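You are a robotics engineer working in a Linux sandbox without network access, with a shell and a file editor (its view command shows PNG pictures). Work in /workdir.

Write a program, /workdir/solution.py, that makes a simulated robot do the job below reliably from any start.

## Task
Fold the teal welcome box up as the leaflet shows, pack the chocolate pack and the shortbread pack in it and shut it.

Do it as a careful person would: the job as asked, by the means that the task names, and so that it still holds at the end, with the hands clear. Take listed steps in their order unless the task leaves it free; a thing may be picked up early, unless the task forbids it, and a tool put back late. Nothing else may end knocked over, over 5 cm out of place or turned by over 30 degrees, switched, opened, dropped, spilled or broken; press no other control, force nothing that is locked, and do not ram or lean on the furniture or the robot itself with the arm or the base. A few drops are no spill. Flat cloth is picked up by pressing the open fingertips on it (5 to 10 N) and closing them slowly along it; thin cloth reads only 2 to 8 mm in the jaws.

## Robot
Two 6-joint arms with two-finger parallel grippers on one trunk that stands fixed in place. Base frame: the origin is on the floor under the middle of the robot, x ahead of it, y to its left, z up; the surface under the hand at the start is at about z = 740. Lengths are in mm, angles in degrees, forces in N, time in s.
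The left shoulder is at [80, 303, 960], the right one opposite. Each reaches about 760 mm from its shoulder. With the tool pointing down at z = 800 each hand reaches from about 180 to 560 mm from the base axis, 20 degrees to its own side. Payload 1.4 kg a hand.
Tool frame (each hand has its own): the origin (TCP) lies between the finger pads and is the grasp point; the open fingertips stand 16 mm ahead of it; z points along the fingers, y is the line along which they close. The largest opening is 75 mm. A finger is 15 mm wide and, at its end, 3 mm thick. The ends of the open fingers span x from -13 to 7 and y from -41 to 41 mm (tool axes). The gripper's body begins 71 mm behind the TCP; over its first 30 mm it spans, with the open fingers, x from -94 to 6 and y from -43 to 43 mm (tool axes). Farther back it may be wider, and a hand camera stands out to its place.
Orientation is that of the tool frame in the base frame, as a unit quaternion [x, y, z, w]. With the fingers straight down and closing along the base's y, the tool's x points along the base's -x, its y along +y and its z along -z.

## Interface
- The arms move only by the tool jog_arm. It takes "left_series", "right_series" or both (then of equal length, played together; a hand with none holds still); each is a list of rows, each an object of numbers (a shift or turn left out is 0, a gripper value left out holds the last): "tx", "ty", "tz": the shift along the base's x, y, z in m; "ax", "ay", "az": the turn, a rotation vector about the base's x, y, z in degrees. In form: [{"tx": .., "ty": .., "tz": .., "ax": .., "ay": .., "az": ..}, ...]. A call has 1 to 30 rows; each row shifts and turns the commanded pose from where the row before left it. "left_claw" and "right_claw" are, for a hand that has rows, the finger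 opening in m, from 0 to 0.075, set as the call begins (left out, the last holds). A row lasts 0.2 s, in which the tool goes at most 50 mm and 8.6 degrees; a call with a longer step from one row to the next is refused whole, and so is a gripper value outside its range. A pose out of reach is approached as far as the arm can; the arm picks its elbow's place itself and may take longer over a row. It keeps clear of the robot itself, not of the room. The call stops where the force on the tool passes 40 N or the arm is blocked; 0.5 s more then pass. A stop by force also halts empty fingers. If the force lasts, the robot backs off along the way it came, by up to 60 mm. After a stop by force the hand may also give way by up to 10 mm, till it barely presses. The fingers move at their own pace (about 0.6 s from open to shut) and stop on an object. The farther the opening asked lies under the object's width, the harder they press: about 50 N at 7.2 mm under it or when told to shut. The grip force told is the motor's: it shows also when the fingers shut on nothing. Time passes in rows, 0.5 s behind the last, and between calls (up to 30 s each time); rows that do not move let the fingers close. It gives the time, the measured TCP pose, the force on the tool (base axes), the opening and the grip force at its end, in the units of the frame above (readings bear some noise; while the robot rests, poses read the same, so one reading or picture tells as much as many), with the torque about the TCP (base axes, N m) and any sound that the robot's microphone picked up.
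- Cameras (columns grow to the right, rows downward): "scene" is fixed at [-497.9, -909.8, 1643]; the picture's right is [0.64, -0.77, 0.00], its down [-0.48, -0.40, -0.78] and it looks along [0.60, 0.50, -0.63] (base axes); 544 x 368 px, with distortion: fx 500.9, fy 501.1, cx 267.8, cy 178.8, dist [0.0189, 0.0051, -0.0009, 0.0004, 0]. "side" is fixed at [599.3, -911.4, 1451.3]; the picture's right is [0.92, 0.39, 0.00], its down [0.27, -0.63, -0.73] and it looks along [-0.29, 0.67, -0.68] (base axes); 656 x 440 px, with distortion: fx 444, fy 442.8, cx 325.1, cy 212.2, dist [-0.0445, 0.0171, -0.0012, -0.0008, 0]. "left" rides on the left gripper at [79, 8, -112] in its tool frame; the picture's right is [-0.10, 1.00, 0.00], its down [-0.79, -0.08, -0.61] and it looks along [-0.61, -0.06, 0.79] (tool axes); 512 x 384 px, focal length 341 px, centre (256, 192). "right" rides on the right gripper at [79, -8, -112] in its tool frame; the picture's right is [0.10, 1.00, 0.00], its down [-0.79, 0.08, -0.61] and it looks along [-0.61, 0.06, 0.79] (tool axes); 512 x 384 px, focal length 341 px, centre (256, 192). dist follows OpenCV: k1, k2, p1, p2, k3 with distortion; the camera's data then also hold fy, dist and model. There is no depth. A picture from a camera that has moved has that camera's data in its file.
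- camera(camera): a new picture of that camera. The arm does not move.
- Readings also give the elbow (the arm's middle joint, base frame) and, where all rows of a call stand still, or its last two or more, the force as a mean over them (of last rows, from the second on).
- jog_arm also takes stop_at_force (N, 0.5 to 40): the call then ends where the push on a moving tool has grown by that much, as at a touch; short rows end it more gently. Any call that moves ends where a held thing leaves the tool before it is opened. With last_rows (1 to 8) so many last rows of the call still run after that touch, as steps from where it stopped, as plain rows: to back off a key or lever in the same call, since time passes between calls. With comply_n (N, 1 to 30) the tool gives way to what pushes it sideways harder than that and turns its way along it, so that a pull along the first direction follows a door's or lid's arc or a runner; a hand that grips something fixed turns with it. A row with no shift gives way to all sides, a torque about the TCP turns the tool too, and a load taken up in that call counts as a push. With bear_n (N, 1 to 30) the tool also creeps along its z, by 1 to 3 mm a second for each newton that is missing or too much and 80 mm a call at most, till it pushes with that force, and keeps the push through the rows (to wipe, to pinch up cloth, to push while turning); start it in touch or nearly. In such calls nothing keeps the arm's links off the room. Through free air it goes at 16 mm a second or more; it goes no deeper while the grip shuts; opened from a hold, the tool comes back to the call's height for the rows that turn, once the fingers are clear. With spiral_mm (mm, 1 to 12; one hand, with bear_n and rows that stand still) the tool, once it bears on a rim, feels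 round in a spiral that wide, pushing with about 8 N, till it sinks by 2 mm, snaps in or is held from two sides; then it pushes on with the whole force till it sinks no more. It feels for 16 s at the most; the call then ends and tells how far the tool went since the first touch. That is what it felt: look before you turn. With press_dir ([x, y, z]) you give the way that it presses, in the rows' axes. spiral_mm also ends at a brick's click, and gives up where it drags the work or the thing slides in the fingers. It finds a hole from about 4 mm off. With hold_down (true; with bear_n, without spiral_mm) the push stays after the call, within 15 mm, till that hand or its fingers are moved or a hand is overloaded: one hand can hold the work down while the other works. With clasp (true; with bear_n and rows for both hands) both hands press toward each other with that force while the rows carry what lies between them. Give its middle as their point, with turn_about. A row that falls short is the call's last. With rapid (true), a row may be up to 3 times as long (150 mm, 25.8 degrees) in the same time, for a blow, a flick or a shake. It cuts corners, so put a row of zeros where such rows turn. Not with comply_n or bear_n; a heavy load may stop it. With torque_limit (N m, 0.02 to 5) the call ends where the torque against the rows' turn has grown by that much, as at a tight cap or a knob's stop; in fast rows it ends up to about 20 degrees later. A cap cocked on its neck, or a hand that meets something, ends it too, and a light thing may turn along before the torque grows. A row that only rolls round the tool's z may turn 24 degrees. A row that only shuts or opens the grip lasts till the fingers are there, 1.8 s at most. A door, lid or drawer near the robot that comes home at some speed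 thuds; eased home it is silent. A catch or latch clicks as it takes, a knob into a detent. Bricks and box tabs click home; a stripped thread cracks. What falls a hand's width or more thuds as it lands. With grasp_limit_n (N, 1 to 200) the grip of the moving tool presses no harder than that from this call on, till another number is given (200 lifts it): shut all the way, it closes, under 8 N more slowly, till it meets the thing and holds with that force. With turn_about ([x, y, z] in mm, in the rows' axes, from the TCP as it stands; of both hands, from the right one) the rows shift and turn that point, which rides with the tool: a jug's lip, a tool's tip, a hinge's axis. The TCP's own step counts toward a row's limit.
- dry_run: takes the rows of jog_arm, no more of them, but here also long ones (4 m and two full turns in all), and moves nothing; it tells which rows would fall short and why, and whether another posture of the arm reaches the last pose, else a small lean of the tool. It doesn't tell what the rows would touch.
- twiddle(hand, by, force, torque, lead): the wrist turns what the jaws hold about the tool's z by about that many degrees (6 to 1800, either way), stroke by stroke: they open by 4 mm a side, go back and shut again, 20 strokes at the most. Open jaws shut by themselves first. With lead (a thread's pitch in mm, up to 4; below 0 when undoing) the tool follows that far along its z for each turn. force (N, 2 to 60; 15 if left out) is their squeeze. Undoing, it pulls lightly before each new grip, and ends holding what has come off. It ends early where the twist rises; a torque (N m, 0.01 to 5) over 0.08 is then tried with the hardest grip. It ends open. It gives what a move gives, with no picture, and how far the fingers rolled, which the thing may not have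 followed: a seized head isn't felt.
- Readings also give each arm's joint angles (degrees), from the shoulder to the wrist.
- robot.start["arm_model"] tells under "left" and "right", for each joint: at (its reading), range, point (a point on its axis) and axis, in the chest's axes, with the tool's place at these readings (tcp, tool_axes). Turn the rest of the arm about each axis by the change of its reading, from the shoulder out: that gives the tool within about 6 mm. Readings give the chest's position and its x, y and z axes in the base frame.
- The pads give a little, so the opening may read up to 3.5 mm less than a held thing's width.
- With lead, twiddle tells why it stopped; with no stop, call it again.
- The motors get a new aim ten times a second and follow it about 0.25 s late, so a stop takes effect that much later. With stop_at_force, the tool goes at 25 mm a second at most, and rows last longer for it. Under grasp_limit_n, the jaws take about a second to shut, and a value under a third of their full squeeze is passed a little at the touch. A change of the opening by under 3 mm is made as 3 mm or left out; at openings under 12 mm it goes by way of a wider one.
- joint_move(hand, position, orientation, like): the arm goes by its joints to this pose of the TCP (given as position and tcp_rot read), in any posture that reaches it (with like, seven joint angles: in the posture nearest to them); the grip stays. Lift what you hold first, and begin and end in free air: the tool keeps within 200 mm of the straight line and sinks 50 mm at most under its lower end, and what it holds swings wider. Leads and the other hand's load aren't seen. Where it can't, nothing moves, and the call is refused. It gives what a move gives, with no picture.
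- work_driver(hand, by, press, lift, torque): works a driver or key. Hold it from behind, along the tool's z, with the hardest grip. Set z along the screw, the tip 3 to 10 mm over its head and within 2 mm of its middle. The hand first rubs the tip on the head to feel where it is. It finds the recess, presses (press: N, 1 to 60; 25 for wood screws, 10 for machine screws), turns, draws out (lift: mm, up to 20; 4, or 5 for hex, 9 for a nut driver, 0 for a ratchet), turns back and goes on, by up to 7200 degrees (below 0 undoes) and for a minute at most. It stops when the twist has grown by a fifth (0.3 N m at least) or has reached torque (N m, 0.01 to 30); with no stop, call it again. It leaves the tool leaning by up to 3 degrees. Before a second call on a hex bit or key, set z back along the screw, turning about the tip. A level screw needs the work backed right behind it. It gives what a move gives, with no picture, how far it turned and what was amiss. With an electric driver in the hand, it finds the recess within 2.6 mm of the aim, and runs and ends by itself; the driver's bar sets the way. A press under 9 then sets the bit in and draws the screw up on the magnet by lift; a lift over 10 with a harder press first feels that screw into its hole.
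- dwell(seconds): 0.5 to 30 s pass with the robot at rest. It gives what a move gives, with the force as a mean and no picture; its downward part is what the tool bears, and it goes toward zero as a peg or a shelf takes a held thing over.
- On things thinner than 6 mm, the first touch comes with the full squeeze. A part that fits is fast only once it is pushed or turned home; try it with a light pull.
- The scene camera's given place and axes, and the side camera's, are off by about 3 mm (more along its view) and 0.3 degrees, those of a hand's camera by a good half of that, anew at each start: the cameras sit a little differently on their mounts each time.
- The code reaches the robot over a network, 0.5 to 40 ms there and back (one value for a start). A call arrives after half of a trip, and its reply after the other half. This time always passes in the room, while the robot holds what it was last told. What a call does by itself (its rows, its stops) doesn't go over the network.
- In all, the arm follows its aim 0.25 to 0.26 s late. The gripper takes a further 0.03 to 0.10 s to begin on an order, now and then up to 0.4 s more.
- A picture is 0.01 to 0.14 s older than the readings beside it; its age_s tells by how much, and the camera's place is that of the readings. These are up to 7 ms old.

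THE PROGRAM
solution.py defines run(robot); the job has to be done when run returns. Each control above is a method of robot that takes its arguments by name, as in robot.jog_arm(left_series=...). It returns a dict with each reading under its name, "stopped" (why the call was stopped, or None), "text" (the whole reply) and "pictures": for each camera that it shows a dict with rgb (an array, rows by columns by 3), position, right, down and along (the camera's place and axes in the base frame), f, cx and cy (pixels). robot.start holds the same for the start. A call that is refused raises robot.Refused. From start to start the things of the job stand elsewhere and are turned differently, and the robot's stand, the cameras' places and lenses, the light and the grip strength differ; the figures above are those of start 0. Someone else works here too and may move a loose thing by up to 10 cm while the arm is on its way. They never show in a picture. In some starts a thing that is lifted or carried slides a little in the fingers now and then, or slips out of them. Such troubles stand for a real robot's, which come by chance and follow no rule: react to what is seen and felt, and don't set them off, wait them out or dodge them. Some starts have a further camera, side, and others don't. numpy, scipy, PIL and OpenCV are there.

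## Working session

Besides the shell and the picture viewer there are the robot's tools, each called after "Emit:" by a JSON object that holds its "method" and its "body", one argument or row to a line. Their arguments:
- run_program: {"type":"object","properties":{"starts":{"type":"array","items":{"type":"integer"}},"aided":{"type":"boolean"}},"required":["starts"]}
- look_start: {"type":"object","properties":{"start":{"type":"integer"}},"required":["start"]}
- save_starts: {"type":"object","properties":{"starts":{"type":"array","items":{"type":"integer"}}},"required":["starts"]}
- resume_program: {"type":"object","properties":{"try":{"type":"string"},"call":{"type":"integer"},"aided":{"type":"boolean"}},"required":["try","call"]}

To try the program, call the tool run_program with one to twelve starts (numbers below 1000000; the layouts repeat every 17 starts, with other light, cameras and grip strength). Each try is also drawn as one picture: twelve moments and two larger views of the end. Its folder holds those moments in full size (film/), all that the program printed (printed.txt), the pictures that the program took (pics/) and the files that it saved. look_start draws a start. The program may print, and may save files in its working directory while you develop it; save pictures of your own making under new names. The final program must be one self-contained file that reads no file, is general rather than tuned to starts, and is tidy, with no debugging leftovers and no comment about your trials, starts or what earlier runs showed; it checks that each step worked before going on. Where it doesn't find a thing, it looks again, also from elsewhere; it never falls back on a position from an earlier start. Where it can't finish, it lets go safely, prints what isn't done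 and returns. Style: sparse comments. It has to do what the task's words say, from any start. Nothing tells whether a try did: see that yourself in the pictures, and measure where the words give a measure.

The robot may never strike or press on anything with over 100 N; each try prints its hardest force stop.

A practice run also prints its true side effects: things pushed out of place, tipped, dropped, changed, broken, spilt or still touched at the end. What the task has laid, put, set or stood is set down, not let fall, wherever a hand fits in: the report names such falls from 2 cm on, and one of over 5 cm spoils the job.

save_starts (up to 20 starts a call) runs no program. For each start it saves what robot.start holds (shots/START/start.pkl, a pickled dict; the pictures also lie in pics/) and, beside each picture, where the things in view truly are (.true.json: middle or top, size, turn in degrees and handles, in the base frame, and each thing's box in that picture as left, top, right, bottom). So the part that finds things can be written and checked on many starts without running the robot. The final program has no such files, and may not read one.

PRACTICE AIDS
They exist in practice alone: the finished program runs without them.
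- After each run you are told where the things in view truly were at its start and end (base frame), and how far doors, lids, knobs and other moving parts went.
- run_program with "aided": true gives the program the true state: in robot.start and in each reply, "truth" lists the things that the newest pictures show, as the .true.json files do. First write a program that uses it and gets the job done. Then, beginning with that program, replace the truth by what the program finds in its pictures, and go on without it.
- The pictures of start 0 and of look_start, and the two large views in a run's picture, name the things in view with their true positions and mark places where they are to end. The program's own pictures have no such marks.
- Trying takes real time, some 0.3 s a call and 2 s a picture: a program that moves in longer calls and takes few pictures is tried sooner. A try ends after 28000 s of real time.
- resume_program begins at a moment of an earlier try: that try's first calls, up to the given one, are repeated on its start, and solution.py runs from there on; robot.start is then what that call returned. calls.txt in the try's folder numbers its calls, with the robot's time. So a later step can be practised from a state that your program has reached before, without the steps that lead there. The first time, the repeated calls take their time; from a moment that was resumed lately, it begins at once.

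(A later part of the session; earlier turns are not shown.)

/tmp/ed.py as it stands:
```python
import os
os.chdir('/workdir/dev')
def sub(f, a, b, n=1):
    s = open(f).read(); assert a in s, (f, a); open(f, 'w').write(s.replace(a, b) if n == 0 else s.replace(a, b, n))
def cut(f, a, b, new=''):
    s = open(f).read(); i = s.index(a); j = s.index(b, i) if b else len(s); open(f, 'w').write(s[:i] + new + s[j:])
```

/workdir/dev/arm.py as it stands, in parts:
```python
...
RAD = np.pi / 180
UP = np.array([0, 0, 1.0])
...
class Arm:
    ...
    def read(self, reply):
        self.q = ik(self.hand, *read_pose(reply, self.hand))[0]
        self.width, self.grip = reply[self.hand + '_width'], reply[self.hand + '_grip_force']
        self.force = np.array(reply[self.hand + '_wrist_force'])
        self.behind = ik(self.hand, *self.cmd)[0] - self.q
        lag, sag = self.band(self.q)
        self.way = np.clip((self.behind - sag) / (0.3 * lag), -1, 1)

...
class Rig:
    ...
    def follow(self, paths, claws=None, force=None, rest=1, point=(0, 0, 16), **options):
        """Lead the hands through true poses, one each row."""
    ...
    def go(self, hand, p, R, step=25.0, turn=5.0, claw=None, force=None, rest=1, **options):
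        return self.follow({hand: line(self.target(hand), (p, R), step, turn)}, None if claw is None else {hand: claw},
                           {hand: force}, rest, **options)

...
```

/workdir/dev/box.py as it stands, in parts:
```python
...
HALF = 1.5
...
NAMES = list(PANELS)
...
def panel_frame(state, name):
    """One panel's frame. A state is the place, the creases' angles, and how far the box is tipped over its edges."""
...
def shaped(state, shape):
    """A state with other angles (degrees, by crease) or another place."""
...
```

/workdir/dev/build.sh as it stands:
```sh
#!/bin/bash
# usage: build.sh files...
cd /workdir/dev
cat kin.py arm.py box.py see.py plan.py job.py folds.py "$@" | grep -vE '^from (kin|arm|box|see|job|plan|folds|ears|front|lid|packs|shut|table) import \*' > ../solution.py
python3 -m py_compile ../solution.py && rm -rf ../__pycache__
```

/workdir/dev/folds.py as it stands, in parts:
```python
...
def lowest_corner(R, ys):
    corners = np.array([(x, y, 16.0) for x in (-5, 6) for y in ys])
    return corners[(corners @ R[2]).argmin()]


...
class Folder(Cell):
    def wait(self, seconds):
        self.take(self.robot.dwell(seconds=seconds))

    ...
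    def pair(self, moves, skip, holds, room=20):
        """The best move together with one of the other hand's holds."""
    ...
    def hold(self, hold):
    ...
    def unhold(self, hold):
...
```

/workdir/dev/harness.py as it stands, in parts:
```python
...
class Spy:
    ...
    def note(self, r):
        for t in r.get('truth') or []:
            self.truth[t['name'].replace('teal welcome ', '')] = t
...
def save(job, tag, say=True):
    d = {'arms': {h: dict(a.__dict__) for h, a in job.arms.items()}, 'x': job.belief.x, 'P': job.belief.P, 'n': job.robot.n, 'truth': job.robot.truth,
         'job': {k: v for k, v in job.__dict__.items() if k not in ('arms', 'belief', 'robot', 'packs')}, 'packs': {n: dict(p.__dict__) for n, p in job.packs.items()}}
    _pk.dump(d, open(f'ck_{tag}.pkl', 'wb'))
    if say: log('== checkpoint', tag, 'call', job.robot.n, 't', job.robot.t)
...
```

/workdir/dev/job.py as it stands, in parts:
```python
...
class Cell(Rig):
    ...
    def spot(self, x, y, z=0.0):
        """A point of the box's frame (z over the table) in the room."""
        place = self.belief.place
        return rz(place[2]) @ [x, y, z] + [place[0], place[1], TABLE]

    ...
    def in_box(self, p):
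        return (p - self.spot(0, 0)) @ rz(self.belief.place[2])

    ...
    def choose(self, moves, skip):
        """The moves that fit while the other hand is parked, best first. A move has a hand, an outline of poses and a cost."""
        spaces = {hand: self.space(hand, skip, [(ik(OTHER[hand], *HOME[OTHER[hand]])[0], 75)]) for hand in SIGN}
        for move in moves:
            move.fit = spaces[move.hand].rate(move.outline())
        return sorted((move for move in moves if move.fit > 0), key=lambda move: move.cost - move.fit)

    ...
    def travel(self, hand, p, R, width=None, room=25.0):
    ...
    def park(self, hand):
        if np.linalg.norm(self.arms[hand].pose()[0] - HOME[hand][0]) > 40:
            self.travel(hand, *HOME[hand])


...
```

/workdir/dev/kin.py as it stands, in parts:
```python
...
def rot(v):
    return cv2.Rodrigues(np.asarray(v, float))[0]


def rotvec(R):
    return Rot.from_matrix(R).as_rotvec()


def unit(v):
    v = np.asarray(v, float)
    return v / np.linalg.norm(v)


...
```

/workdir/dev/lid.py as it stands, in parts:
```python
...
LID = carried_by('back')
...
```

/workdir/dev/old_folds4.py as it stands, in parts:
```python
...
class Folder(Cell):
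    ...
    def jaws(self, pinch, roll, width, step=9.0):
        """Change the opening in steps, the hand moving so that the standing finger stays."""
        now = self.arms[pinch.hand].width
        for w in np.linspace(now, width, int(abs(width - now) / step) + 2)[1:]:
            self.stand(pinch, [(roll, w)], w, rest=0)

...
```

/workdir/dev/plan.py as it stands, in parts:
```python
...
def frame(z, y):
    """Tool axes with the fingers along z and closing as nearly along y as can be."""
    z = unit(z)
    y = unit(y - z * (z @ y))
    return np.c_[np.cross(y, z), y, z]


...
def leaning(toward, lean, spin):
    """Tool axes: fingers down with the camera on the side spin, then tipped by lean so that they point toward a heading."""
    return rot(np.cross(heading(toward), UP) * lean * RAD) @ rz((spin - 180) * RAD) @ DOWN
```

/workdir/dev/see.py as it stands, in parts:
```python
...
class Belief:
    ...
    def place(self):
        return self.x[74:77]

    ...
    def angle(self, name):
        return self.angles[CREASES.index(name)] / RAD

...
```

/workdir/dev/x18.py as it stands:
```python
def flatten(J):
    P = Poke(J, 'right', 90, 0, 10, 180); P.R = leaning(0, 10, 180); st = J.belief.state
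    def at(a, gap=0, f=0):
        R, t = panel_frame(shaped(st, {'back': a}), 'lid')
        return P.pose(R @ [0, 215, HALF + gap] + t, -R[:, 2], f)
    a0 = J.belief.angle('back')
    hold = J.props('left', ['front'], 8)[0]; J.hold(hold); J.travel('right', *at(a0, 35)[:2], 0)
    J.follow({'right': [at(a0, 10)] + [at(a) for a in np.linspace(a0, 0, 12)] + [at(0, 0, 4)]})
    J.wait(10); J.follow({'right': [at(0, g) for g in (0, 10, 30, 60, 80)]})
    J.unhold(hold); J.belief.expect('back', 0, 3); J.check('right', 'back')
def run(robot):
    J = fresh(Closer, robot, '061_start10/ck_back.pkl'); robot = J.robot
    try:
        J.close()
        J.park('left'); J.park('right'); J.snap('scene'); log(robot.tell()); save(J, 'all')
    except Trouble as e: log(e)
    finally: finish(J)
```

Emit:
{"method": "resume_program", "body": {
  "try": "061_start10",
  "call": 717,
  "aided": true
}}

```text
start 10: the program ran to its end; ended at 1514 s after 44 calls; force stops 0; side effects: none; picture: runs/064_start10/film.png
truly, at the start (base frame, mm): teal welcome box middle [354.0, -43.0, 741.0], turned 177.0 degrees; chocolate pack middle [479.0, 314.0, 749.0], turned 81.0 degrees; teal welcome box inside top [354.0, -45.0, 743.0], turned 177.0 degrees; shortbread pack middle [265.0, 203.0, 750.0], turned 0.0 degrees; teal welcome box right side middle [238.0, -37.0, 741.0], turned to 0.0 degrees (shut 90.0, open 0.0); teal welcome box inner wall middle [363.0, 118.0, 741.0], turned to 0.0 degrees (shut 90.0, open 0.0); teal welcome box right front ear middle [244.0, 70.0, 741.0], turned to -0.0 degrees (shut 90.0, open 0.0); teal welcome box wall top middle [362.0, 91.0, 741.0], turned to -0.0 degrees (shut 90.0, open 0.0); teal welcome box right back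 ear middle [232.0, -142.0, 741.0], turned to 0.0 degrees (shut 90.0, open 0.0); teal welcome box front wall middle [360.0, 63.0, 741.0], turned to -0.0 degrees (shut 90.0, open 0.0); teal welcome box back wall middle [348.0, -150.0, 741.0], turned to -0.0 degrees (shut 90.0, open 0.0); teal welcome box left side middle [470.0, -50.0, 741.0], turned to 0.0 degrees (shut 90.0, open 0.0); teal welcome box right lid wing middle [237.0, -248.0, 741.0], turned to 0.0 degrees (shut 90.0, open 0.0); teal welcome box left front ear middle [476.0, 57.0, 741.0], turned to -0.0 degrees (shut 90.0, open 0.0); teal welcome box left back ear middle [464.0, -155.0, 741.0], turned to 0.0 degrees (shut 90.0, open 0.0); teal welcome box lid middle [342.0, -250.0, 741.0], turned to 0.0 degrees (shut 90.0, open 0.0)
truly, at the end (base frame, mm): teal welcome box middle [428.0, -85.0, 741.0], turned 164.0 degrees; chocolate pack middle [479.0, 314.0, 749.0], turned 81.0 degrees; teal welcome box inside top [427.0, -87.0, 743.0], turned 164.0 degrees; shortbread pack middle [265.0, 203.0, 750.0], turned 0.0 degrees; teal welcome box lid middle [401.0, -174.0, 854.0], turned to 53.4 degrees (shut 90.0, open 0.0); teal welcome box lid flap middle [411.0, -142.0, 943.0], turned to 25.9 degrees (shut 90.0, open 0.0); teal welcome box right lid wing middle [322.0, -130.0, 852.0], turned to 86.2 degrees (shut 90.0, open 0.0); teal welcome box left lid wing middle [490.0, -180.0, 852.0], turned to 92.3 degrees (shut 90.0, open 0.0); teal welcome box back wall middle [400.0, -178.0, 761.0], turned to 51.5 degrees (shut 90.0, open 0.0); teal welcome box right back ear middle [343.0, -144.0, 766.0], turned to 86.4 degrees (shut 90.0, open 0.0); teal welcome box left back ear middle [467.0, -180.0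, 766.0], turned to 86.4 degrees (shut 90.0, open 0.0); teal welcome box right side middle [339.0, -59.0, 766.0], turned to 89.0 degrees (shut 90.0, open 0.0); teal welcome box left side middle [516.0, -111.0, 766.0], turned to 89.1 degrees (shut 90.0, open 0.0)
truly, parts that move: teal welcome box right side turns from 90 (shut) to 0 (open) degrees: 0 at the start, 0 to 89.1 on the way, 89 at the end; teal welcome box inner wall turns from 90 (shut) to 0 (open) degrees: 0 at the start, 0 to 96.9 on the way, 95.8 at the end; teal welcome box right front ear turns from 90 (shut) to 0 (open) degrees: -0 at the start, -0 to 90 on the way, 89.6 at the end; teal welcome box wall top turns from 90 (shut) to 0 (open) degrees: -0 at the start, -0 to 88.3 on the way, 83.3 at the end; teal welcome box right back ear turns from 90 (shut) to 0 (open) degrees: 0 at the start, 0 to 90 on the way, 86.4 at the end; teal welcome box front wall turns from 90 (shut) to 0 (open) degrees: -0 at the start, -0 to 90.2 on the way, 89.4 at the end; teal welcome box back wall turns from 90 (shut) to 0 (open) degrees: -0 at the start, -0 to 90.5 on the way, 51.5 at the end; teal welcome box left side turns from 90 (shut) to 0 (open) degrees: 0 at the start, 0 to 89.1 on the way, 89.1 at the end
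```

```bash
cd /workdir && dev/M 190 90 'look|  nip| roll tip' | tail -22
```

```text
734 lid 152 tip [-11.8 -20.8 107.4] w 0.0 151.6 [-9.1 -6.7 1. ] 399,13 y177 lid=61
735 lid 157 tip [-11.8 -26.4 99.2] w 0.0 156.6 [-9.2 -6.6 1. ] 399,13 y177 lid=66
== checkpoint half call 736 t 1452.1
737 off tip [-13.3 -29.9 100.8] w 0.0 156.6 400,17 y177 
742 tuck tip [ 9.1 -78.9 101. ] w 0.0 400,15 y178 
743 tuck tip [ 9.4 -74.9 97.1] w 0.0 400,10 y177 lid=68 flap=56
744 tuck tip [ 10.4 -71.9 92.1] w 0.0 399,6 y178 lid=69
745 tuck tip [ 10.6 -67.2 88.7] w 0.0 398,1 y178 
746 tuck tip [ 13. -62.5 86.9] w 0.0 396,-5 y178 lid=71
747 tuck tip [ 11.3 -57.1 86.7] w 0.0 397,-10 y178 
748 both 161 tip [ 13.3 -56.8 80. ] w 0.0 160.1 396,-12 y179 lid=74
749 both 165 tip [ 12.1 -55.6 74.3] w 0.0 163.6 397,-13 y179 lid=76
750 both 168 tip [ 11.9 -55. 68.5] w 0.0 167.1 397,-14 y179 lid=78
751 away tip [-13.2 -36.9 79.8] w 0.0 167.1 397,-13 y179 
752 home 1 tip [-14.3 -39.4 59.5] w 0.0 177.1 [ 0.1 -1.1 7.5] heard: click, click 397,-13 y179 lid=86 flap=34
753 home 4 tip [-14.4 -39.2 57.7] w 0.0 178.1 [ 1.3 -2.8 9.5] heard: click, click 397,-13 y179 flap=31
754 home 7 tip [-14.8 -38.9 55.1] w 0.0 179.1 [ 1.5 -0.3 12.2] heard: click, click 397,-13 y179 flap=21
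755 home 10 tip [-14.4 -38.9 52.4] w 0.0 180.6 [ 2.2 -0.1 13.9] heard: click, click 397,-13 y179 lid=88 flap=9 wing+=88
757 free tip [-16.7 -43.3 129.7] w 0.0 399,-5 y179 back=84 lid=67 flap=25
758 later tip [-14.9 -43.9 132.6] w 0.0 398,-5 y179 
T 428,-85 y164 bear+=86 bear-=86 back=52 lid=53
== checkpoint all call 761 t 1514.1
```

```bash
cd /workdir/dev && cp shut.py old_shut1.py && cat > shut.py <<'E'
from lid import *


class Pin(Hold):
    """Shut fingertips on top of the front wall, leaning away from the lid's way."""

    def __init__(self, cell, x, turn, lean, spin):
        ahead = cell.belief.place[2] / RAD + 90 + turn
        self.hand, self.push, self.options = 'left', -12 * UP, (x, turn, lean, spin)
        self.R = leaning(ahead, lean, ahead + spin)
        self.tip = lowest_corner(self.R, (-3, 3)) * [0, 1, 1]
        self.p = cell.spot(x, -77, 52.2) - self.R @ self.tip
        self.cost = abs(turn) / 150 + abs(x) / 100 + (60 - lean) / 60


class Shut:
    """The open jaws over the lid's end. One fingertip pushes the lid, whose angle counts from the table behind the box;
    near the end the other hooks the flap in."""
    hand, wide, narrow, reach, bent = 'right', 75.0, 50.0, 120.0, 118.0

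    def __init__(self, cell, flip, side, x):
        self.state, self.flip, self.side, self.x, self.options = cell.belief.state, flip, side, x, (flip, side, x)
        self.rest, self.flap = cell.belief.angle('lid'), cell.belief.angle('flap')
        self.start = cell.belief.angle('back') + self.rest
        self.across, self.back = cell.way(1, 0), cell.way(0, 1)
        self.cost = abs(side) / 150 + abs(x) / 100

    def face(self, name, angle, y, flap=0.0):
        """A point on the outer face of the lid or the flap, and the way into that face."""
        back = min(angle - self.rest, 90)
        R, t = panel_frame(shaped(self.state, {'back': back, 'lid': angle - back, 'flap': flap}), name)
        return R @ [self.x, y, -HALF] + t, R[:, 2]

    def pose(self, point, jaws, width):
        """The pushing fingertip at a point, with the other one lying from it along jaws."""
        R = rot(jaws * self.side * RAD) @ frame(np.cross(self.across, jaws), self.flip * jaws)
        return point - R @ [lowest_corner(R, [0])[0] * bool(self.side), -self.flip * width / 2, 16], R

    def push(self, angle, width, gap=0.0, force=0.0):
        lean = np.interp(angle, (90, 150), (35, 16))
        point, way = self.face('lid', angle, 130.6 + self.reach)
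        gap += (153 - self.reach) * max(np.tan((90 - lean - angle) * RAD), 0) if angle < 90 else 0
        return (*self.pose(point - gap * way, rot(-self.across * lean * RAD) @ -self.back, width), force * way)

    def hook(self, angle, flap):
        tip, way = self.face('flap', angle, 283.7 + 24, flap)
        end, down = self.face('lid', angle, 283.7)
        along = np.cross(self.across, down)
        depth = (tip - end) @ down
        point = tip - depth * down + along * np.sqrt(self.narrow ** 2 - depth ** 2)
        return (*self.pose(point, unit(tip - point), self.narrow), max(flap - self.flap, 0) / 25 * way + down)

    def short(self, arm, pose):
        """How far the hand has stayed over its place."""
        return (arm.pose()[0] - pose[0]) @ unit(pose[2])

    def outline(self, shared=False):
        angles = (140,) if shared else (self.start, 65, 90, 115, 140)
        return [(*self.push(angle, self.wide)[:2], self.wide, 0 * UP) for angle in angles] + [
            (*pose[:2], self.narrow, pose[2]) for pose in (self.hook(152, self.bent), self.hook(168, self.bent - 4), self.push(180, self.narrow, 0, 6))]


class Closer(Lid):
    def close(self):
        pins = [Pin(self, x, turn, lean, spin) for x in (-20, 20) for turn in range(-45, 46, 15) for lean in (52, 60) for spin in (90, 270)]
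        shut, pin = self.pair([Shut(self, flip, side, x) for flip in (1, -1) for side in range(-30, 31, 15) for x in (-12, 12)],
                              LID, self.choose(pins, NAMES), 8)
        hand, arm = shut.hand, self.arms[shut.hand]
        self.park(hand)
        self.hold(pin)
        p, R, _ = shut.push(shut.start, shut.wide, 12)
        self.travel(hand, p - 90 * R[:, 2], R, shut.wide)
        self.go(hand, p, R, 12)
        for a, b in ((shut.start - 2, 90), (90, 126), (126, 135), (135, 144)):
            self.follow({hand: [shut.push(angle, shut.wide, 0, 1.0 * (angle > 90)) for angle in np.arange(a + 2, b + 1, 2)]})
            self.note(f'lid {b}', hand, shut.short(arm, shut.push(b, shut.wide, 0, 1)), arm.force)
        self.follow({hand: [shut.push(angle, shut.narrow, 0, 1) for angle in (146, 149, 152)]}, {hand: shut.narrow})
        self.note('narrow', hand, shut.short(arm, shut.push(152, shut.narrow, 0, 1)))
        save(self, 'half')
        flaps = np.linspace(shut.flap, shut.bent, 9)
        for part in np.array_split(flaps, 3):
            self.follow({hand: [shut.hook(152, flap) for flap in part]}, rest=0)
            self.note('hook', hand, self.in_box(arm.pose()[0] + arm.pose()[1] @ [0, shut.flip * 25, 16]))
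        self.follow({hand: [shut.hook(angle, shut.bent - (angle - 152) / 4) for angle in (156, 160, 164, 168)]}, rest=0)
        self.note('down', hand, self.in_box(arm.pose()[0] + arm.pose()[1] @ [0, shut.flip * 25, 16]))
        self.go(hand, *shut.push(170, shut.narrow)[:2], 8, force=-UP)
        self.note('unhooked', hand)
        for force in (2, 4, 7):
            self.follow({hand: [shut.push(180, shut.narrow, 0, force)] * 2})
            self.note(f'home {force}', hand, arm.force)
        self.wait(10)
        self.follow({hand: [shut.push(180, shut.narrow, 0, 3)] + [shut.push(180, shut.narrow, gap) for gap in (0, 15, 40, 70, 100)]})
        self.note('free', hand)
        self.wait(10)
        self.note('later', hand)
        self.unhold(pin)
        self.wait(30)
        self.note('later', hand)
E
./build.sh ears.py front.py lid.py shut.py harness.py xb.py x18.py && time python3 mock.py;  cut -c1-150 /tmp/mock/log.txt
```

```text
mock calls 28 sim 93 real 2
718 pair  (1, -30, 12) 0.48 (-20, -15, 60, 270) 0.06 T 399,13 y177 side+=89 side-=89 fear+=90 fear-=90 bear+=84 bear-=80 front=89 top=83 inner=96 back
726 lid 90 tip [  6.7  54.  194.7] w 75.0 -0.01860035748705801 [0 0 0] T 399,13 y177 
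727 lid 126 tip [  6.2 -20.5 166.9] w 75.0 -0.6775881836610834 [0 0 0] T 399,13 y177 
728 lid 135 tip [  6.1 -34.3 154.8] w 75.0 -3.011499440326964 [0 0 0] T 399,13 y177 
729 lid 144 tip [  6.1 -47.7 139.1] w 75.0 -3.0079478519783285 [0 0 0] T 399,13 y177 
730 narrow tip [  6.4 -46.1 118.3] w 50.0 -0.6471331236471868 T 399,13 y177 
== checkpoint half call 730 t 27.000000000000004
731 hook tip [  6.1 -47.7 111.4] w 50.0 [  6.  -72.7 111.5] T 399,13 y177 
732 hook tip [  7.5 -41.3 105. ] w 50.0 [  7.5 -66.3 103.8] T 399,13 y177 
733 hook tip [  7.4 -31.2 101. ] w 50.0 [  7.4 -56.2 101.1] T 399,13 y177 
734 down tip [  7.1 -42.2  69.1] w 50.0 [  7.2 -66.2  62. ] T 399,13 y177 
735 unhooked tip [  7.6 -59.8  82.1] w 50.0 T 399,13 y177 
736 home 2 tip [  5.9 -61.4  62.7] w 50.0 [0 0 0] T 399,13 y177 
737 home 4 tip [  5.7 -61.6  62.8] w 50.0 [0 0 0] T 399,13 y177 
738 home 7 tip [  5.7 -61.6  62.8] w 50.0 [0 0 0] T 399,13 y177 
740 free tip [  5.9 -60.9 161.1] w 50.0 T 399,13 y177 
741 later tip [  5.9 -60.9 161.1] w 50.0 T 399,13 y177 
743 later tip [  5.9 -60.9 161.1] w 50.0 T 399,13 y177 
T 399,13 y177 
== checkpoint all call 745 t 93.00000000000001
real	0m2.401s
user	0m2.482s
sys	0m0.068s
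```

Emit:
{"method": "resume_program", "body": {
  "try": "061_start10",
  "call": 717,
  "aided": true
}}

```text
start 10: the program ran to its end; ended at 1521 s after 30 calls; force stops 0; side effects: none; picture: runs/065_start10/film.png
truly, at the start (base frame, mm): teal welcome box middle [354.0, -43.0, 741.0], turned 177.0 degrees; chocolate pack middle [479.0, 314.0, 749.0], turned 81.0 degrees; teal welcome box inside top [354.0, -45.0, 743.0], turned 177.0 degrees; shortbread pack middle [265.0, 203.0, 750.0], turned 0.0 degrees; teal welcome box right side middle [238.0, -37.0, 741.0], turned to 0.0 degrees (shut 90.0, open 0.0); teal welcome box inner wall middle [363.0, 118.0, 741.0], turned to 0.0 degrees (shut 90.0, open 0.0); teal welcome box right front ear middle [244.0, 70.0, 741.0], turned to -0.0 degrees (shut 90.0, open 0.0); teal welcome box wall top middle [362.0, 91.0, 741.0], turned to -0.0 degrees (shut 90.0, open 0.0); teal welcome box right back ear middle [232.0, -142.0, 741.0], turned to 0.0 degrees (shut 90.0, open 0.0); teal welcome box front wall middle [360.0, 63.0, 741.0], turned to -0.0 degrees (shut 90.0, open 0.0); teal welcome box back wall middle [348.0, -150.0, 741.0], turned to -0.0 degrees (shut 90.0, open 0.0); teal welcome box left side middle [470.0, -50.0, 741.0], turned to 0.0 degrees (shut 90.0, open 0.0); teal welcome box right lid wing middle [237.0, -248.0, 741.0], turned to 0.0 degrees (shut 90.0, open 0.0); teal welcome box left front ear middle [476.0, 57.0, 741.0], turned to -0.0 degrees (shut 90.0, open 0.0); teal welcome box left back ear middle [464.0, -155.0, 741.0], turned to 0.0 degrees (shut 90.0, open 0.0); teal welcome box lid middle [342.0, -250.0, 741.0], turned to 0.0 degrees (shut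 90.0, open 0.0)
truly, at the end (base frame, mm): teal welcome box middle [407.0, 1.0, 741.0], turned 172.0 degrees; chocolate pack middle [479.0, 314.0, 749.0], turned 81.0 degrees; teal welcome box inside top [407.0, -1.0, 743.0], turned 172.0 degrees; shortbread pack middle [265.0, 203.0, 750.0], turned 0.0 degrees; teal welcome box lid flap middle [382.0, -170.0, 928.0], turned to 49.9 degrees (shut 90.0, open 0.0); teal welcome box lid middle [385.0, -150.0, 839.0], turned to 33.2 degrees (shut 90.0, open 0.0); teal welcome box right lid wing middle [300.0, -121.0, 850.0], turned to 86.2 degrees (shut 90.0, open 0.0); teal welcome box left lid wing middle [473.0, -147.0, 850.0], turned to 91.3 degrees (shut 90.0, open 0.0); teal welcome box back wall middle [392.0, -100.0, 755.0], turned to 33.8 degrees (shut 90.0, open 0.0); teal welcome box wall top middle [419.0, 78.0, 791.0], turned to 85.8 degrees (shut 90.0, open 0.0); teal welcome box right back ear middle [332.0, -70.0, 766.0], turned to 84.2 degrees (shut 90.0, open 0.0); teal welcome box front wall middle [419.0, 82.0, 766.0], turned to 89.4 degrees (shut 90.0, open 0.0); teal welcome box inner wall middle [418.0, 75.0, 767.0], turned to 93.4 degrees (shut 90.0, open 0.0); teal welcome box left back ear middle [459.0, -89.0, 766.0], turned to 83.9 degrees (shut 90.0, open 0.0); teal welcome box right side middle [316.0, 14.0, 766.0], turned to 89.0 degrees (shut 90.0, open 0.0)
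truly, parts that move: teal welcome box right side turns from 90 (shut) to 0 (open) degrees: 0 at the start, 0 to 89.1 on the way, 89 at the end; teal welcome box inner wall turns from 90 (shut) to 0 (open) degrees: 0 at the start, 0 to 96 on the way, 93.4 at the end; teal welcome box right front ear turns from 90 (shut) to 0 (open) degrees: -0 at the start, -0 to -0 on the way, -0 at the end; teal welcome box wall top turns from 90 (shut) to 0 (open) degrees: -0 at the start, -0 to 85.8 on the way, 85.8 at the end; teal welcome box right back ear turns from 90 (shut) to 0 (open) degrees: 0 at the start, 0 to 90 on the way, 84.2 at the end; teal welcome box front wall turns from 90 (shut) to 0 (open) degrees: -0 at the start, -0 to 90.5 on the way, 89.4 at the end; teal welcome box back wall turns from 90 (shut) to 0 (open) degrees: -0 at the start, -0 to 90.5 on the way, 33.8 at the end; teal welcome box left side turns from 90 (shut) to 0 (open) degrees: 0 at the start, 0 to 89 on the way, 89 at the end
```

```bash
cd /workdir && dev/M 190 90 'look|  nip| roll tip' | tail -22
```

```text
065_start10
719 pair (1, -30, 12) 0.46 (-20, -15, 60, 270) 0.08 399,13 y177 
727 lid 90 tip [ 7.1 55.7 192.3] w 74.8 -1.5 [-6.6 -6.3 -1.7] 400,13 y177 z742 t1 bear+=89 bear-=89 back=78 lid=15 flap=49
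728 lid 126 tip [ 6.5 -18.3 166.3] w 74.8 -2.1 [-6.4 -8.3 -0.7] 399,13 y177 back=90 lid=34
729 lid 135 tip [ 6.4 -32.3 153.8] w 74.8 -3.6 [-5.9 -8.1 -0.3] 399,13 y177 lid=43
730 lid 144 tip [ 6.6 -46. 138.5] w 74.8 -3.4 [-5.6 -8.7 -0.6] 399,13 y177 lid=52
731 narrow tip [ 5.9 -47.6 121. ] w 49.9 -2.3 399,13 y177 lid=60
== checkpoint half call 731 t 1446.5
732 hook tip [ 1.3 -54.6 115.4] w 49.9 [ 1.4 -79.6 116.1] 399,13 y177 flap=52
733 hook tip [ 0.2 -46.8 112.7] w 49.9 [ 0.2 -71.8 112.2] 399,13 y177 back=84 lid=68 flap=60
734 hook tip [ 2.5 -37.2 109.8] w 50.2 [ 2.4 -62.2 110.4] 399,13 y177 flap=75
735 down tip [ 1.1 -51.6 86.8] w 49.9 [ 1.1 -75.8 80.6] 399,13 y177 lid=76 flap=73
736 unhooked tip [ 1.1 -47.1 97.8] w 49.9 399,13 y177 top=85 flap=71
737 home 2 tip [ 3.5 -49.4 92.1] w 50.2 [-6.8 -8.7 23.1] 399,13 y177 inner=94 flap=66
738 home 4 tip [ 4.2 -49.3 91.5] w 49.9 [-5.5 -7.1 23.6] 399,13 y177 
739 home 7 tip [ 4.5 -49.2 90.4] w 49.9 [-5.7 -6.5 25.9] 399,13 y177 
741 free tip [ -1.6 -62.1 174.1] w 49.7 400,13 y177 back=73 lid=57 flap=56
742 later tip [ -0.1 -60.4 174.9] w 49.9 399,13 y177 
744 later tip [ 0.1 -61.2 178.9] w 49.9 399,12 y177 bear+=86 bear-=86 back=47 lid=44 flap=54
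T 407,1 y172 bear+=84 bear-=84 back=34 lid=33 flap=50
== checkpoint all call 747 t 1520.6
```

```bash
cd /workdir/dev && cat > /tmp/e.py <<'E'
exec(open('/tmp/ed.py').read())
sub('shut.py', "def face(self, name, angle, y, flap=0.0):", "def face(self, name, angle, y, flap=0.0, upright=90.0):")
sub('shut.py', "back = min(angle - self.rest, 90)", "back = min(angle - self.rest, upright)")
sub('shut.py', "self.face('flap', angle, 283.7 + 24, flap)", "self.face('flap', angle, 283.7 + 25, flap, 85)")
sub('shut.py', "self.face('lid', angle, 283.7)", "self.face('lid', angle, 283.7, 0, 85)")
sub('shut.py', "50.0, 120.0, 118.0", "50.0, 120.0, 114.0")
cut('shut.py', "        flaps = np.linspace", "        self.go(hand, *shut.push(170", '''        lead = np.zeros(3)
        steps = [(152, flap) for flap in np.linspace(shut.flap, shut.bent, 4)] + [(158, shut.bent - 2), (163, shut.bent - 4), (168, shut.bent - 6)]
        for a, b in zip(steps, steps[1:]):
            poses = [shut.hook(*stage) for stage in np.linspace(a, b, 3)[1:]]
            self.follow({hand: [(p + lead, R, force) for p, R, force in poses]}, rest=0)
            tip = np.array([0, shut.flip * 25, 16])
            at, axes = arm.pose()
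            lead = np.clip(lead + 0.8 * (poses[-1][0] + poses[-1][1] @ tip - at - axes @ tip), -18, 18)
            self.note('hook', None, b, self.in_box(poses[-1][0] + poses[-1][1] @ tip), self.in_box(at + axes @ tip))
''')
E
python3 /tmp/e.py; ./build.sh ears.py front.py lid.py shut.py harness.py xb.py x18.py && time python3 mock.py;  cut -c1-150 /tmp/mock/log.txt | grep -E 'pair|hook'
```

```text
mock calls 30 sim 93 real 2
718 pair  (1, -30, 12) 0.58 (-20, -15, 60, 270) 0.06 T 399,13 y177 side+=89 side-=89 fear+=90 fear-=90 bear+=84 bear-=80 front=89 top=83 inner=96 back
731 hook  (152, np.float64(72.85900365254054)) [  6.8 -68.3 108.7] [  6.  -68.2 109.3] T 399,13 y177 
732 hook  (152, np.float64(93.42950182627027)) [  6.8 -61.4 103.2] [  8.2 -62.6 102.3] T 399,13 y177 
733 hook  (152, np.float64(114.0)) [  6.8 -52.7 100.5] [  6.8 -52.8 100.4] T 399,13 y177 
734 hook  (158, 112.0) [  6.8 -58.1  85.7] [  6.5 -57.6  86.6] T 399,13 y177 
735 hook  (163, 110.0) [  6.8 -61.5  73. ] [  6.7 -61.4  73.2] T 399,13 y177 
736 hook  (168, 108.0) [  6.8 -63.8  60.1] [  6.8 -63.8  60.1] T 399,13 y177 
737 unhooked tip [  7.6 -59.8  82.1] w 50.0 T 399,13 y177 
real	0m2.786s
user	0m2.856s
sys	0m0.099s
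```

Emit:
{"method": "resume_program", "body": {
  "try": "061_start10",
  "call": 717,
  "aided": true
}}

```text
start 10: the program ran to its end; ended at 1522 s after 32 calls; force stops 0; side effects: none; picture: runs/066_start10/film.png
truly, at the start (base frame, mm): teal welcome box middle [354.0, -43.0, 741.0], turned 177.0 degrees; chocolate pack middle [479.0, 314.0, 749.0], turned 81.0 degrees; teal welcome box inside top [354.0, -45.0, 743.0], turned 177.0 degrees; shortbread pack middle [265.0, 203.0, 750.0], turned 0.0 degrees; teal welcome box right side middle [238.0, -37.0, 741.0], turned to 0.0 degrees (shut 90.0, open 0.0); teal welcome box inner wall middle [363.0, 118.0, 741.0], turned to 0.0 degrees (shut 90.0, open 0.0); teal welcome box right front ear middle [244.0, 70.0, 741.0], turned to -0.0 degrees (shut 90.0, open 0.0); teal welcome box wall top middle [362.0, 91.0, 741.0], turned to -0.0 degrees (shut 90.0, open 0.0); teal welcome box right back ear middle [232.0, -142.0, 741.0], turned to 0.0 degrees (shut 90.0, open 0.0); teal welcome box front wall middle [360.0, 63.0, 741.0], turned to -0.0 degrees (shut 90.0, open 0.0); teal welcome box back wall middle [348.0, -150.0, 741.0], turned to -0.0 degrees (shut 90.0, open 0.0); teal welcome box left side middle [470.0, -50.0, 741.0], turned to 0.0 degrees (shut 90.0, open 0.0); teal welcome box right lid wing middle [237.0, -248.0, 741.0], turned to 0.0 degrees (shut 90.0, open 0.0); teal welcome box left front ear middle [476.0, 57.0, 741.0], turned to -0.0 degrees (shut 90.0, open 0.0); teal welcome box left back ear middle [464.0, -155.0, 741.0], turned to 0.0 degrees (shut 90.0, open 0.0); teal welcome box lid middle [342.0, -250.0, 741.0], turned to 0.0 degrees (shut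 90.0, open 0.0)
truly, at the end (base frame, mm): teal welcome box middle [457.0, -129.0, 741.0], turned 169.0 degrees; chocolate pack middle [479.0, 314.0, 749.0], turned 81.0 degrees; shortbread pack middle [265.0, 203.0, 750.0], turned 0.0 degrees; teal welcome box lid flap middle [428.0, -276.0, 933.0], turned to 54.5 degrees (shut 90.0, open 0.0); teal welcome box right lid wing middle [346.0, -234.0, 852.0], turned to 86.2 degrees (shut 90.0, open 0.0); teal welcome box lid middle [429.0, -268.0, 844.0], turned to 39.0 degrees (shut 90.0, open 0.0); teal welcome box left lid wing middle [518.0, -268.0, 852.0], turned to 91.2 degrees (shut 90.0, open 0.0); teal welcome box right back ear middle [378.0, -196.0, 766.0], turned to 84.5 degrees (shut 90.0, open 0.0); teal welcome box back wall middle [437.0, -229.0, 756.0], turned to 35.4 degrees (shut 90.0, open 0.0); teal welcome box left back ear middle [504.0, -221.0, 766.0], turned to 84.5 degrees (shut 90.0, open 0.0); teal welcome box right side middle [367.0, -111.0, 766.0], turned to 89.2 degrees (shut 90.0, open 0.0); teal welcome box left side middle [547.0, -147.0, 766.0], turned to 89.2 degrees (shut 90.0, open 0.0); teal welcome box wall top middle [472.0, -52.0, 791.0], turned to 90.4 degrees (shut 90.0, open 0.0); teal welcome box inner wall middle [472.0, -56.0, 766.0], turned to 88.7 degrees (shut 90.0, open 0.0)
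truly, parts that move: teal welcome box right side turns from 90 (shut) to 0 (open) degrees: 0 at the start, 0 to 89.2 on the way, 89.2 at the end; teal welcome box inner wall turns from 90 (shut) to 0 (open) degrees: 0 at the start, 0 to 96 on the way, 88.7 at the end; teal welcome box right front ear turns from 90 (shut) to 0 (open) degrees: -0 at the start, -0 to -0 on the way, -0 at the end; teal welcome box wall top turns from 90 (shut) to 0 (open) degrees: -0 at the start, -0 to 90.5 on the way, 90.4 at the end; teal welcome box right back ear turns from 90 (shut) to 0 (open) degrees: 0 at the start, 0 to 90 on the way, 84.5 at the end; teal welcome box front wall turns from 90 (shut) to 0 (open) degrees: -0 at the start, -0 to 90.5 on the way, 89.4 at the end; teal welcome box back wall turns from 90 (shut) to 0 (open) degrees: -0 at the start, -0 to 90.5 on the way, 35.4 at the end; teal welcome box left side turns from 90 (shut) to 0 (open) degrees: 0 at the start, 0 to 89.2 on the way, 89.2 at the end
```

```bash
cd /workdir && dev/M 190 90 'look|  nip| roll tip' | tail -18
```

```text
730 lid 144 tip [ 6.9 -45.7 139.2] w 74.8 -4.2 [-5.8 -8.3 -0.2] 400,13 y177 lid=51
731 narrow tip [ 6.1 -48.1 120. ] w 49.9 -1.2 400,13 y177 lid=61
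== checkpoint half call 731 t 1446.8
732 hook (152, (72.7)) [ 6.8 -68.3 108.7] [ 1.2 -78.1 113.9] 400,13 y177 flap=57
733 hook (152, (93.3)) [ 6.8 -61.4 103.2] [ 3.7 -65.5 105.6] 400,13 y177 back=84 lid=69 flap=75
734 hook (152, (114.0)) [ 6.8 -52.7 100.5] [ 4.1 -59.6 110.5] 399,12 y177 lid=67 flap=80
735 hook (158, 112.0) [ 6.8 -58.1 85.7] [ 6. -66.6 87.4] 399,12 y177 lid=76 flap=77
736 hook (163, 110.0) [ 6.8 -61.5 73. ] [ 5.5 -67.5 81.2] 399,12 y177 flap=83
737 hook (168, 108.0) [ 6.8 -63.8 60.1] [ 4.8 -70.6 75.8] 399,12 y177 top=85
738 unhooked tip [ 4.2 -44.2 94. ] w 50.2 399,12 y177 inner=94
739 home 2 tip [ 6.1 -45.6 90.6] w 50.2 [-2.9 -4.5 21.9] 399,12 y177 top=87 inner=92
740 home 4 tip [ 6.4 -45.3 89.9] w 50.2 [-4.5 -4.5 25.1] 400,12 y177 
741 home 7 tip [ 6.9 -45.2 88.7] w 49.9 [-3.8 -4.7 26.8] 400,12 y177 
743 free tip [ -1.1 -65.1 170.6] w 49.7 400,13 y178 top=90 inner=89 back=75 lid=58 flap=55
744 later tip [ 0.1 -63.4 171.9] w 49.9 400,13 y178 
746 later tip [ -0. -64. 176.1] w 49.9 400,12 y178 back=72
T 457,-129 y169 bear+=84 bear-=84 back=35 lid=39
== checkpoint all call 749 t 1522.0
```

```bash
cd /workdir/dev && cat > /tmp/e.py <<'E'
exec(open('/tmp/ed.py').read())
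sub('shut.py', "283.7 + 25, flap, 85)", "283.7 + np.interp(angle, (152, 168), (29, 24)), flap, 85)")
sub('shut.py', "max(flap - self.flap, 0) / 25 * way + down)", "max(flap - self.flap, 0) / 14 * (self.back - 0.4 * UP) - UP)")
cut('shut.py', "        steps = [(152", "        self.go(hand, *shut.push(170", '''        steps = [(152, flap) for flap in np.linspace(shut.flap, shut.bent, 4)] + [(158, shut.bent - 2), (163, shut.bent - 4), (168, shut.bent - 6)]
        tip = np.array([0, shut.flip * 25, 16])
        for a, b in zip(steps, steps[1:]):
            poses = [shut.hook(*stage) for stage in np.linspace(a, b, 3)[1:]]
            for _ in range(3):
                self.follow({hand: [(p + lead, R, force) for p, R, force in poses]}, rest=0, point=tip)
                at, axes = arm.pose()
                short = poses[-1][0] + poses[-1][1] @ tip - at - axes @ tip
                lead = np.clip(lead + 0.8 * short, -25, 25)
                self.note('hook', None, b, self.in_box(poses[-1][0] + poses[-1][1] @ tip), self.in_box(at + axes @ tip), np.degrees(rotvec(axes @ poses[-1][1].T)))
                if short @ shut.back < 3 or b[1] < 100:
                    break
                poses = poses[-1:]
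''')
E
python3 /tmp/e.py; ./build.sh ears.py front.py lid.py shut.py harness.py xb.py x18.py && time python3 mock.py;  cut -c1-150 /tmp/mock/log.txt | grep -E 'pair|hook'
```

```text
mock calls 30 sim 93 real 2
718 pair  (1, -30, 12) 0.61 (-20, -15, 60, 270) 0.1 T 399,13 y177 side+=89 side-=89 fear+=90 fear-=90 bear+=84 bear-=80 front=89 top=83 inner=96 back=
731 hook  (152, np.float64(72.85900365254054)) [  6.8 -71.4 105.9] [  6.2 -71.2 106.4] [0.1 0.  0. ] T 399,13 y177 
732 hook  (152, np.float64(93.42950182627027)) [  6.8 -63.3  99.5] [  7.8 -64.9  99.9] [ 0.3 -0.1  0. ] T 399,13 y177 
733 hook  (152, np.float64(114.0)) [  6.8 -53.3  96.4] [  7.  -53.6  96.5] [ 0.3 -0.1  0. ] T 399,13 y177 
734 hook  (158, 112.0) [  6.8 -58.2  83.6] [  6.9 -58.2  83.5] [ 0.2 -0.1  0.1] T 399,13 y177 
735 hook  (163, 110.0) [  6.8 -61.5  72.5] [  6.9 -61.5  72.4] [ 0.2 -0.   0.1] T 399,13 y177 
736 hook  (168, 108.0) [  6.8 -63.9  61.1] [  6.9 -63.8  61. ] [ 0.2 -0.   0.1] T 399,13 y177 
737 unhooked tip [  7.6 -59.8  82.1] w 50.0 T 399,13 y177 
real	0m2.779s
user	0m2.883s
sys	0m0.076s
```

Emit:
{"method": "resume_program", "body": {
  "try": "061_start10",
  "call": 717,
  "aided": true
}}

```text
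start 10: the program ran to its end; ended at 1522 s after 33 calls; force stops 0; side effects: none; picture: runs/067_start10/film.png
truly, at the start (base frame, mm): teal welcome box middle [354.0, -43.0, 741.0], turned 177.0 degrees; chocolate pack middle [479.0, 314.0, 749.0], turned 81.0 degrees; teal welcome box inside top [354.0, -45.0, 743.0], turned 177.0 degrees; shortbread pack middle [265.0, 203.0, 750.0], turned 0.0 degrees; teal welcome box right side middle [238.0, -37.0, 741.0], turned to 0.0 degrees (shut 90.0, open 0.0); teal welcome box inner wall middle [363.0, 118.0, 741.0], turned to 0.0 degrees (shut 90.0, open 0.0); teal welcome box right front ear middle [244.0, 70.0, 741.0], turned to -0.0 degrees (shut 90.0, open 0.0); teal welcome box wall top middle [362.0, 91.0, 741.0], turned to -0.0 degrees (shut 90.0, open 0.0); teal welcome box right back ear middle [232.0, -142.0, 741.0], turned to 0.0 degrees (shut 90.0, open 0.0); teal welcome box front wall middle [360.0, 63.0, 741.0], turned to -0.0 degrees (shut 90.0, open 0.0); teal welcome box back wall middle [348.0, -150.0, 741.0], turned to -0.0 degrees (shut 90.0, open 0.0); teal welcome box left side middle [470.0, -50.0, 741.0], turned to 0.0 degrees (shut 90.0, open 0.0); teal welcome box right lid wing middle [237.0, -248.0, 741.0], turned to 0.0 degrees (shut 90.0, open 0.0); teal welcome box left front ear middle [476.0, 57.0, 741.0], turned to -0.0 degrees (shut 90.0, open 0.0); teal welcome box left back ear middle [464.0, -155.0, 741.0], turned to 0.0 degrees (shut 90.0, open 0.0); teal welcome box lid middle [342.0, -250.0, 741.0], turned to 0.0 degrees (shut 90.0, open 0.0)
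truly, at the end (base frame, mm): teal welcome box middle [398.0, 9.0, 741.0], turned 178.0 degrees; chocolate pack middle [479.0, 314.0, 749.0], turned 81.0 degrees; teal welcome box inside top [397.0, 8.0, 743.0], turned 178.0 degrees; shortbread pack middle [265.0, 203.0, 750.0], turned 0.0 degrees; teal welcome box wall top middle [400.0, 88.0, 791.0], turned to 84.4 degrees (shut 90.0, open 0.0); teal welcome box front wall middle [401.0, 91.0, 766.0], turned to 89.5 degrees (shut 90.0, open 0.0); teal welcome box inner wall middle [400.0, 84.0, 767.0], turned to 95.0 degrees (shut 90.0, open 0.0); teal welcome box lid flap middle [400.0, 79.0, 764.0], turned to 84.7 degrees (shut 90.0, open 0.0); teal welcome box right back ear middle [331.0, -67.0, 766.0], turned to 89.4 degrees (shut 90.0, open 0.0); teal welcome box back wall middle [395.0, -73.0, 766.0], turned to 87.6 degrees (shut 90.0, open 0.0); teal welcome box left back ear middle [459.0, -72.0, 766.0], turned to 89.4 degrees (shut 90.0, open 0.0); teal welcome box right side middle [306.0, 13.0, 766.0], turned to 89.6 degrees (shut 90.0, open 0.0); teal welcome box right lid wing middle [310.0, 8.0, 768.0], turned to 87.9 degrees (shut 90.0, open 0.0)
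truly, parts that move: teal welcome box right side turns from 90 (shut) to 0 (open) degrees: 0 at the start, 0 to 89.6 on the way, 89.6 at the end; teal welcome box inner wall turns from 90 (shut) to 0 (open) degrees: 0 at the start, 0 to 96 on the way, 95 at the end; teal welcome box right front ear turns from 90 (shut) to 0 (open) degrees: -0 at the start, -0 to -0 on the way, -0 at the end; teal welcome box wall top turns from 90 (shut) to 0 (open) degrees: -0 at the start, -0 to 84.4 on the way, 84.4 at the end; teal welcome box right back ear turns from 90 (shut) to 0 (open) degrees: 0 at the start, 0 to 91.4 on the way, 89.4 at the end; teal welcome box front wall turns from 90 (shut) to 0 (open) degrees: -0 at the start, -0 to 90.5 on the way, 89.5 at the end; teal welcome box back wall turns from 90 (shut) to 0 (open) degrees: -0 at the start, -0 to 90.5 on the way, 87.6 at the end; teal welcome box left side turns from 90 (shut) to 0 (open) degrees: 0 at the start, 0 to 89.6 on the way, 89.6 at the end
```

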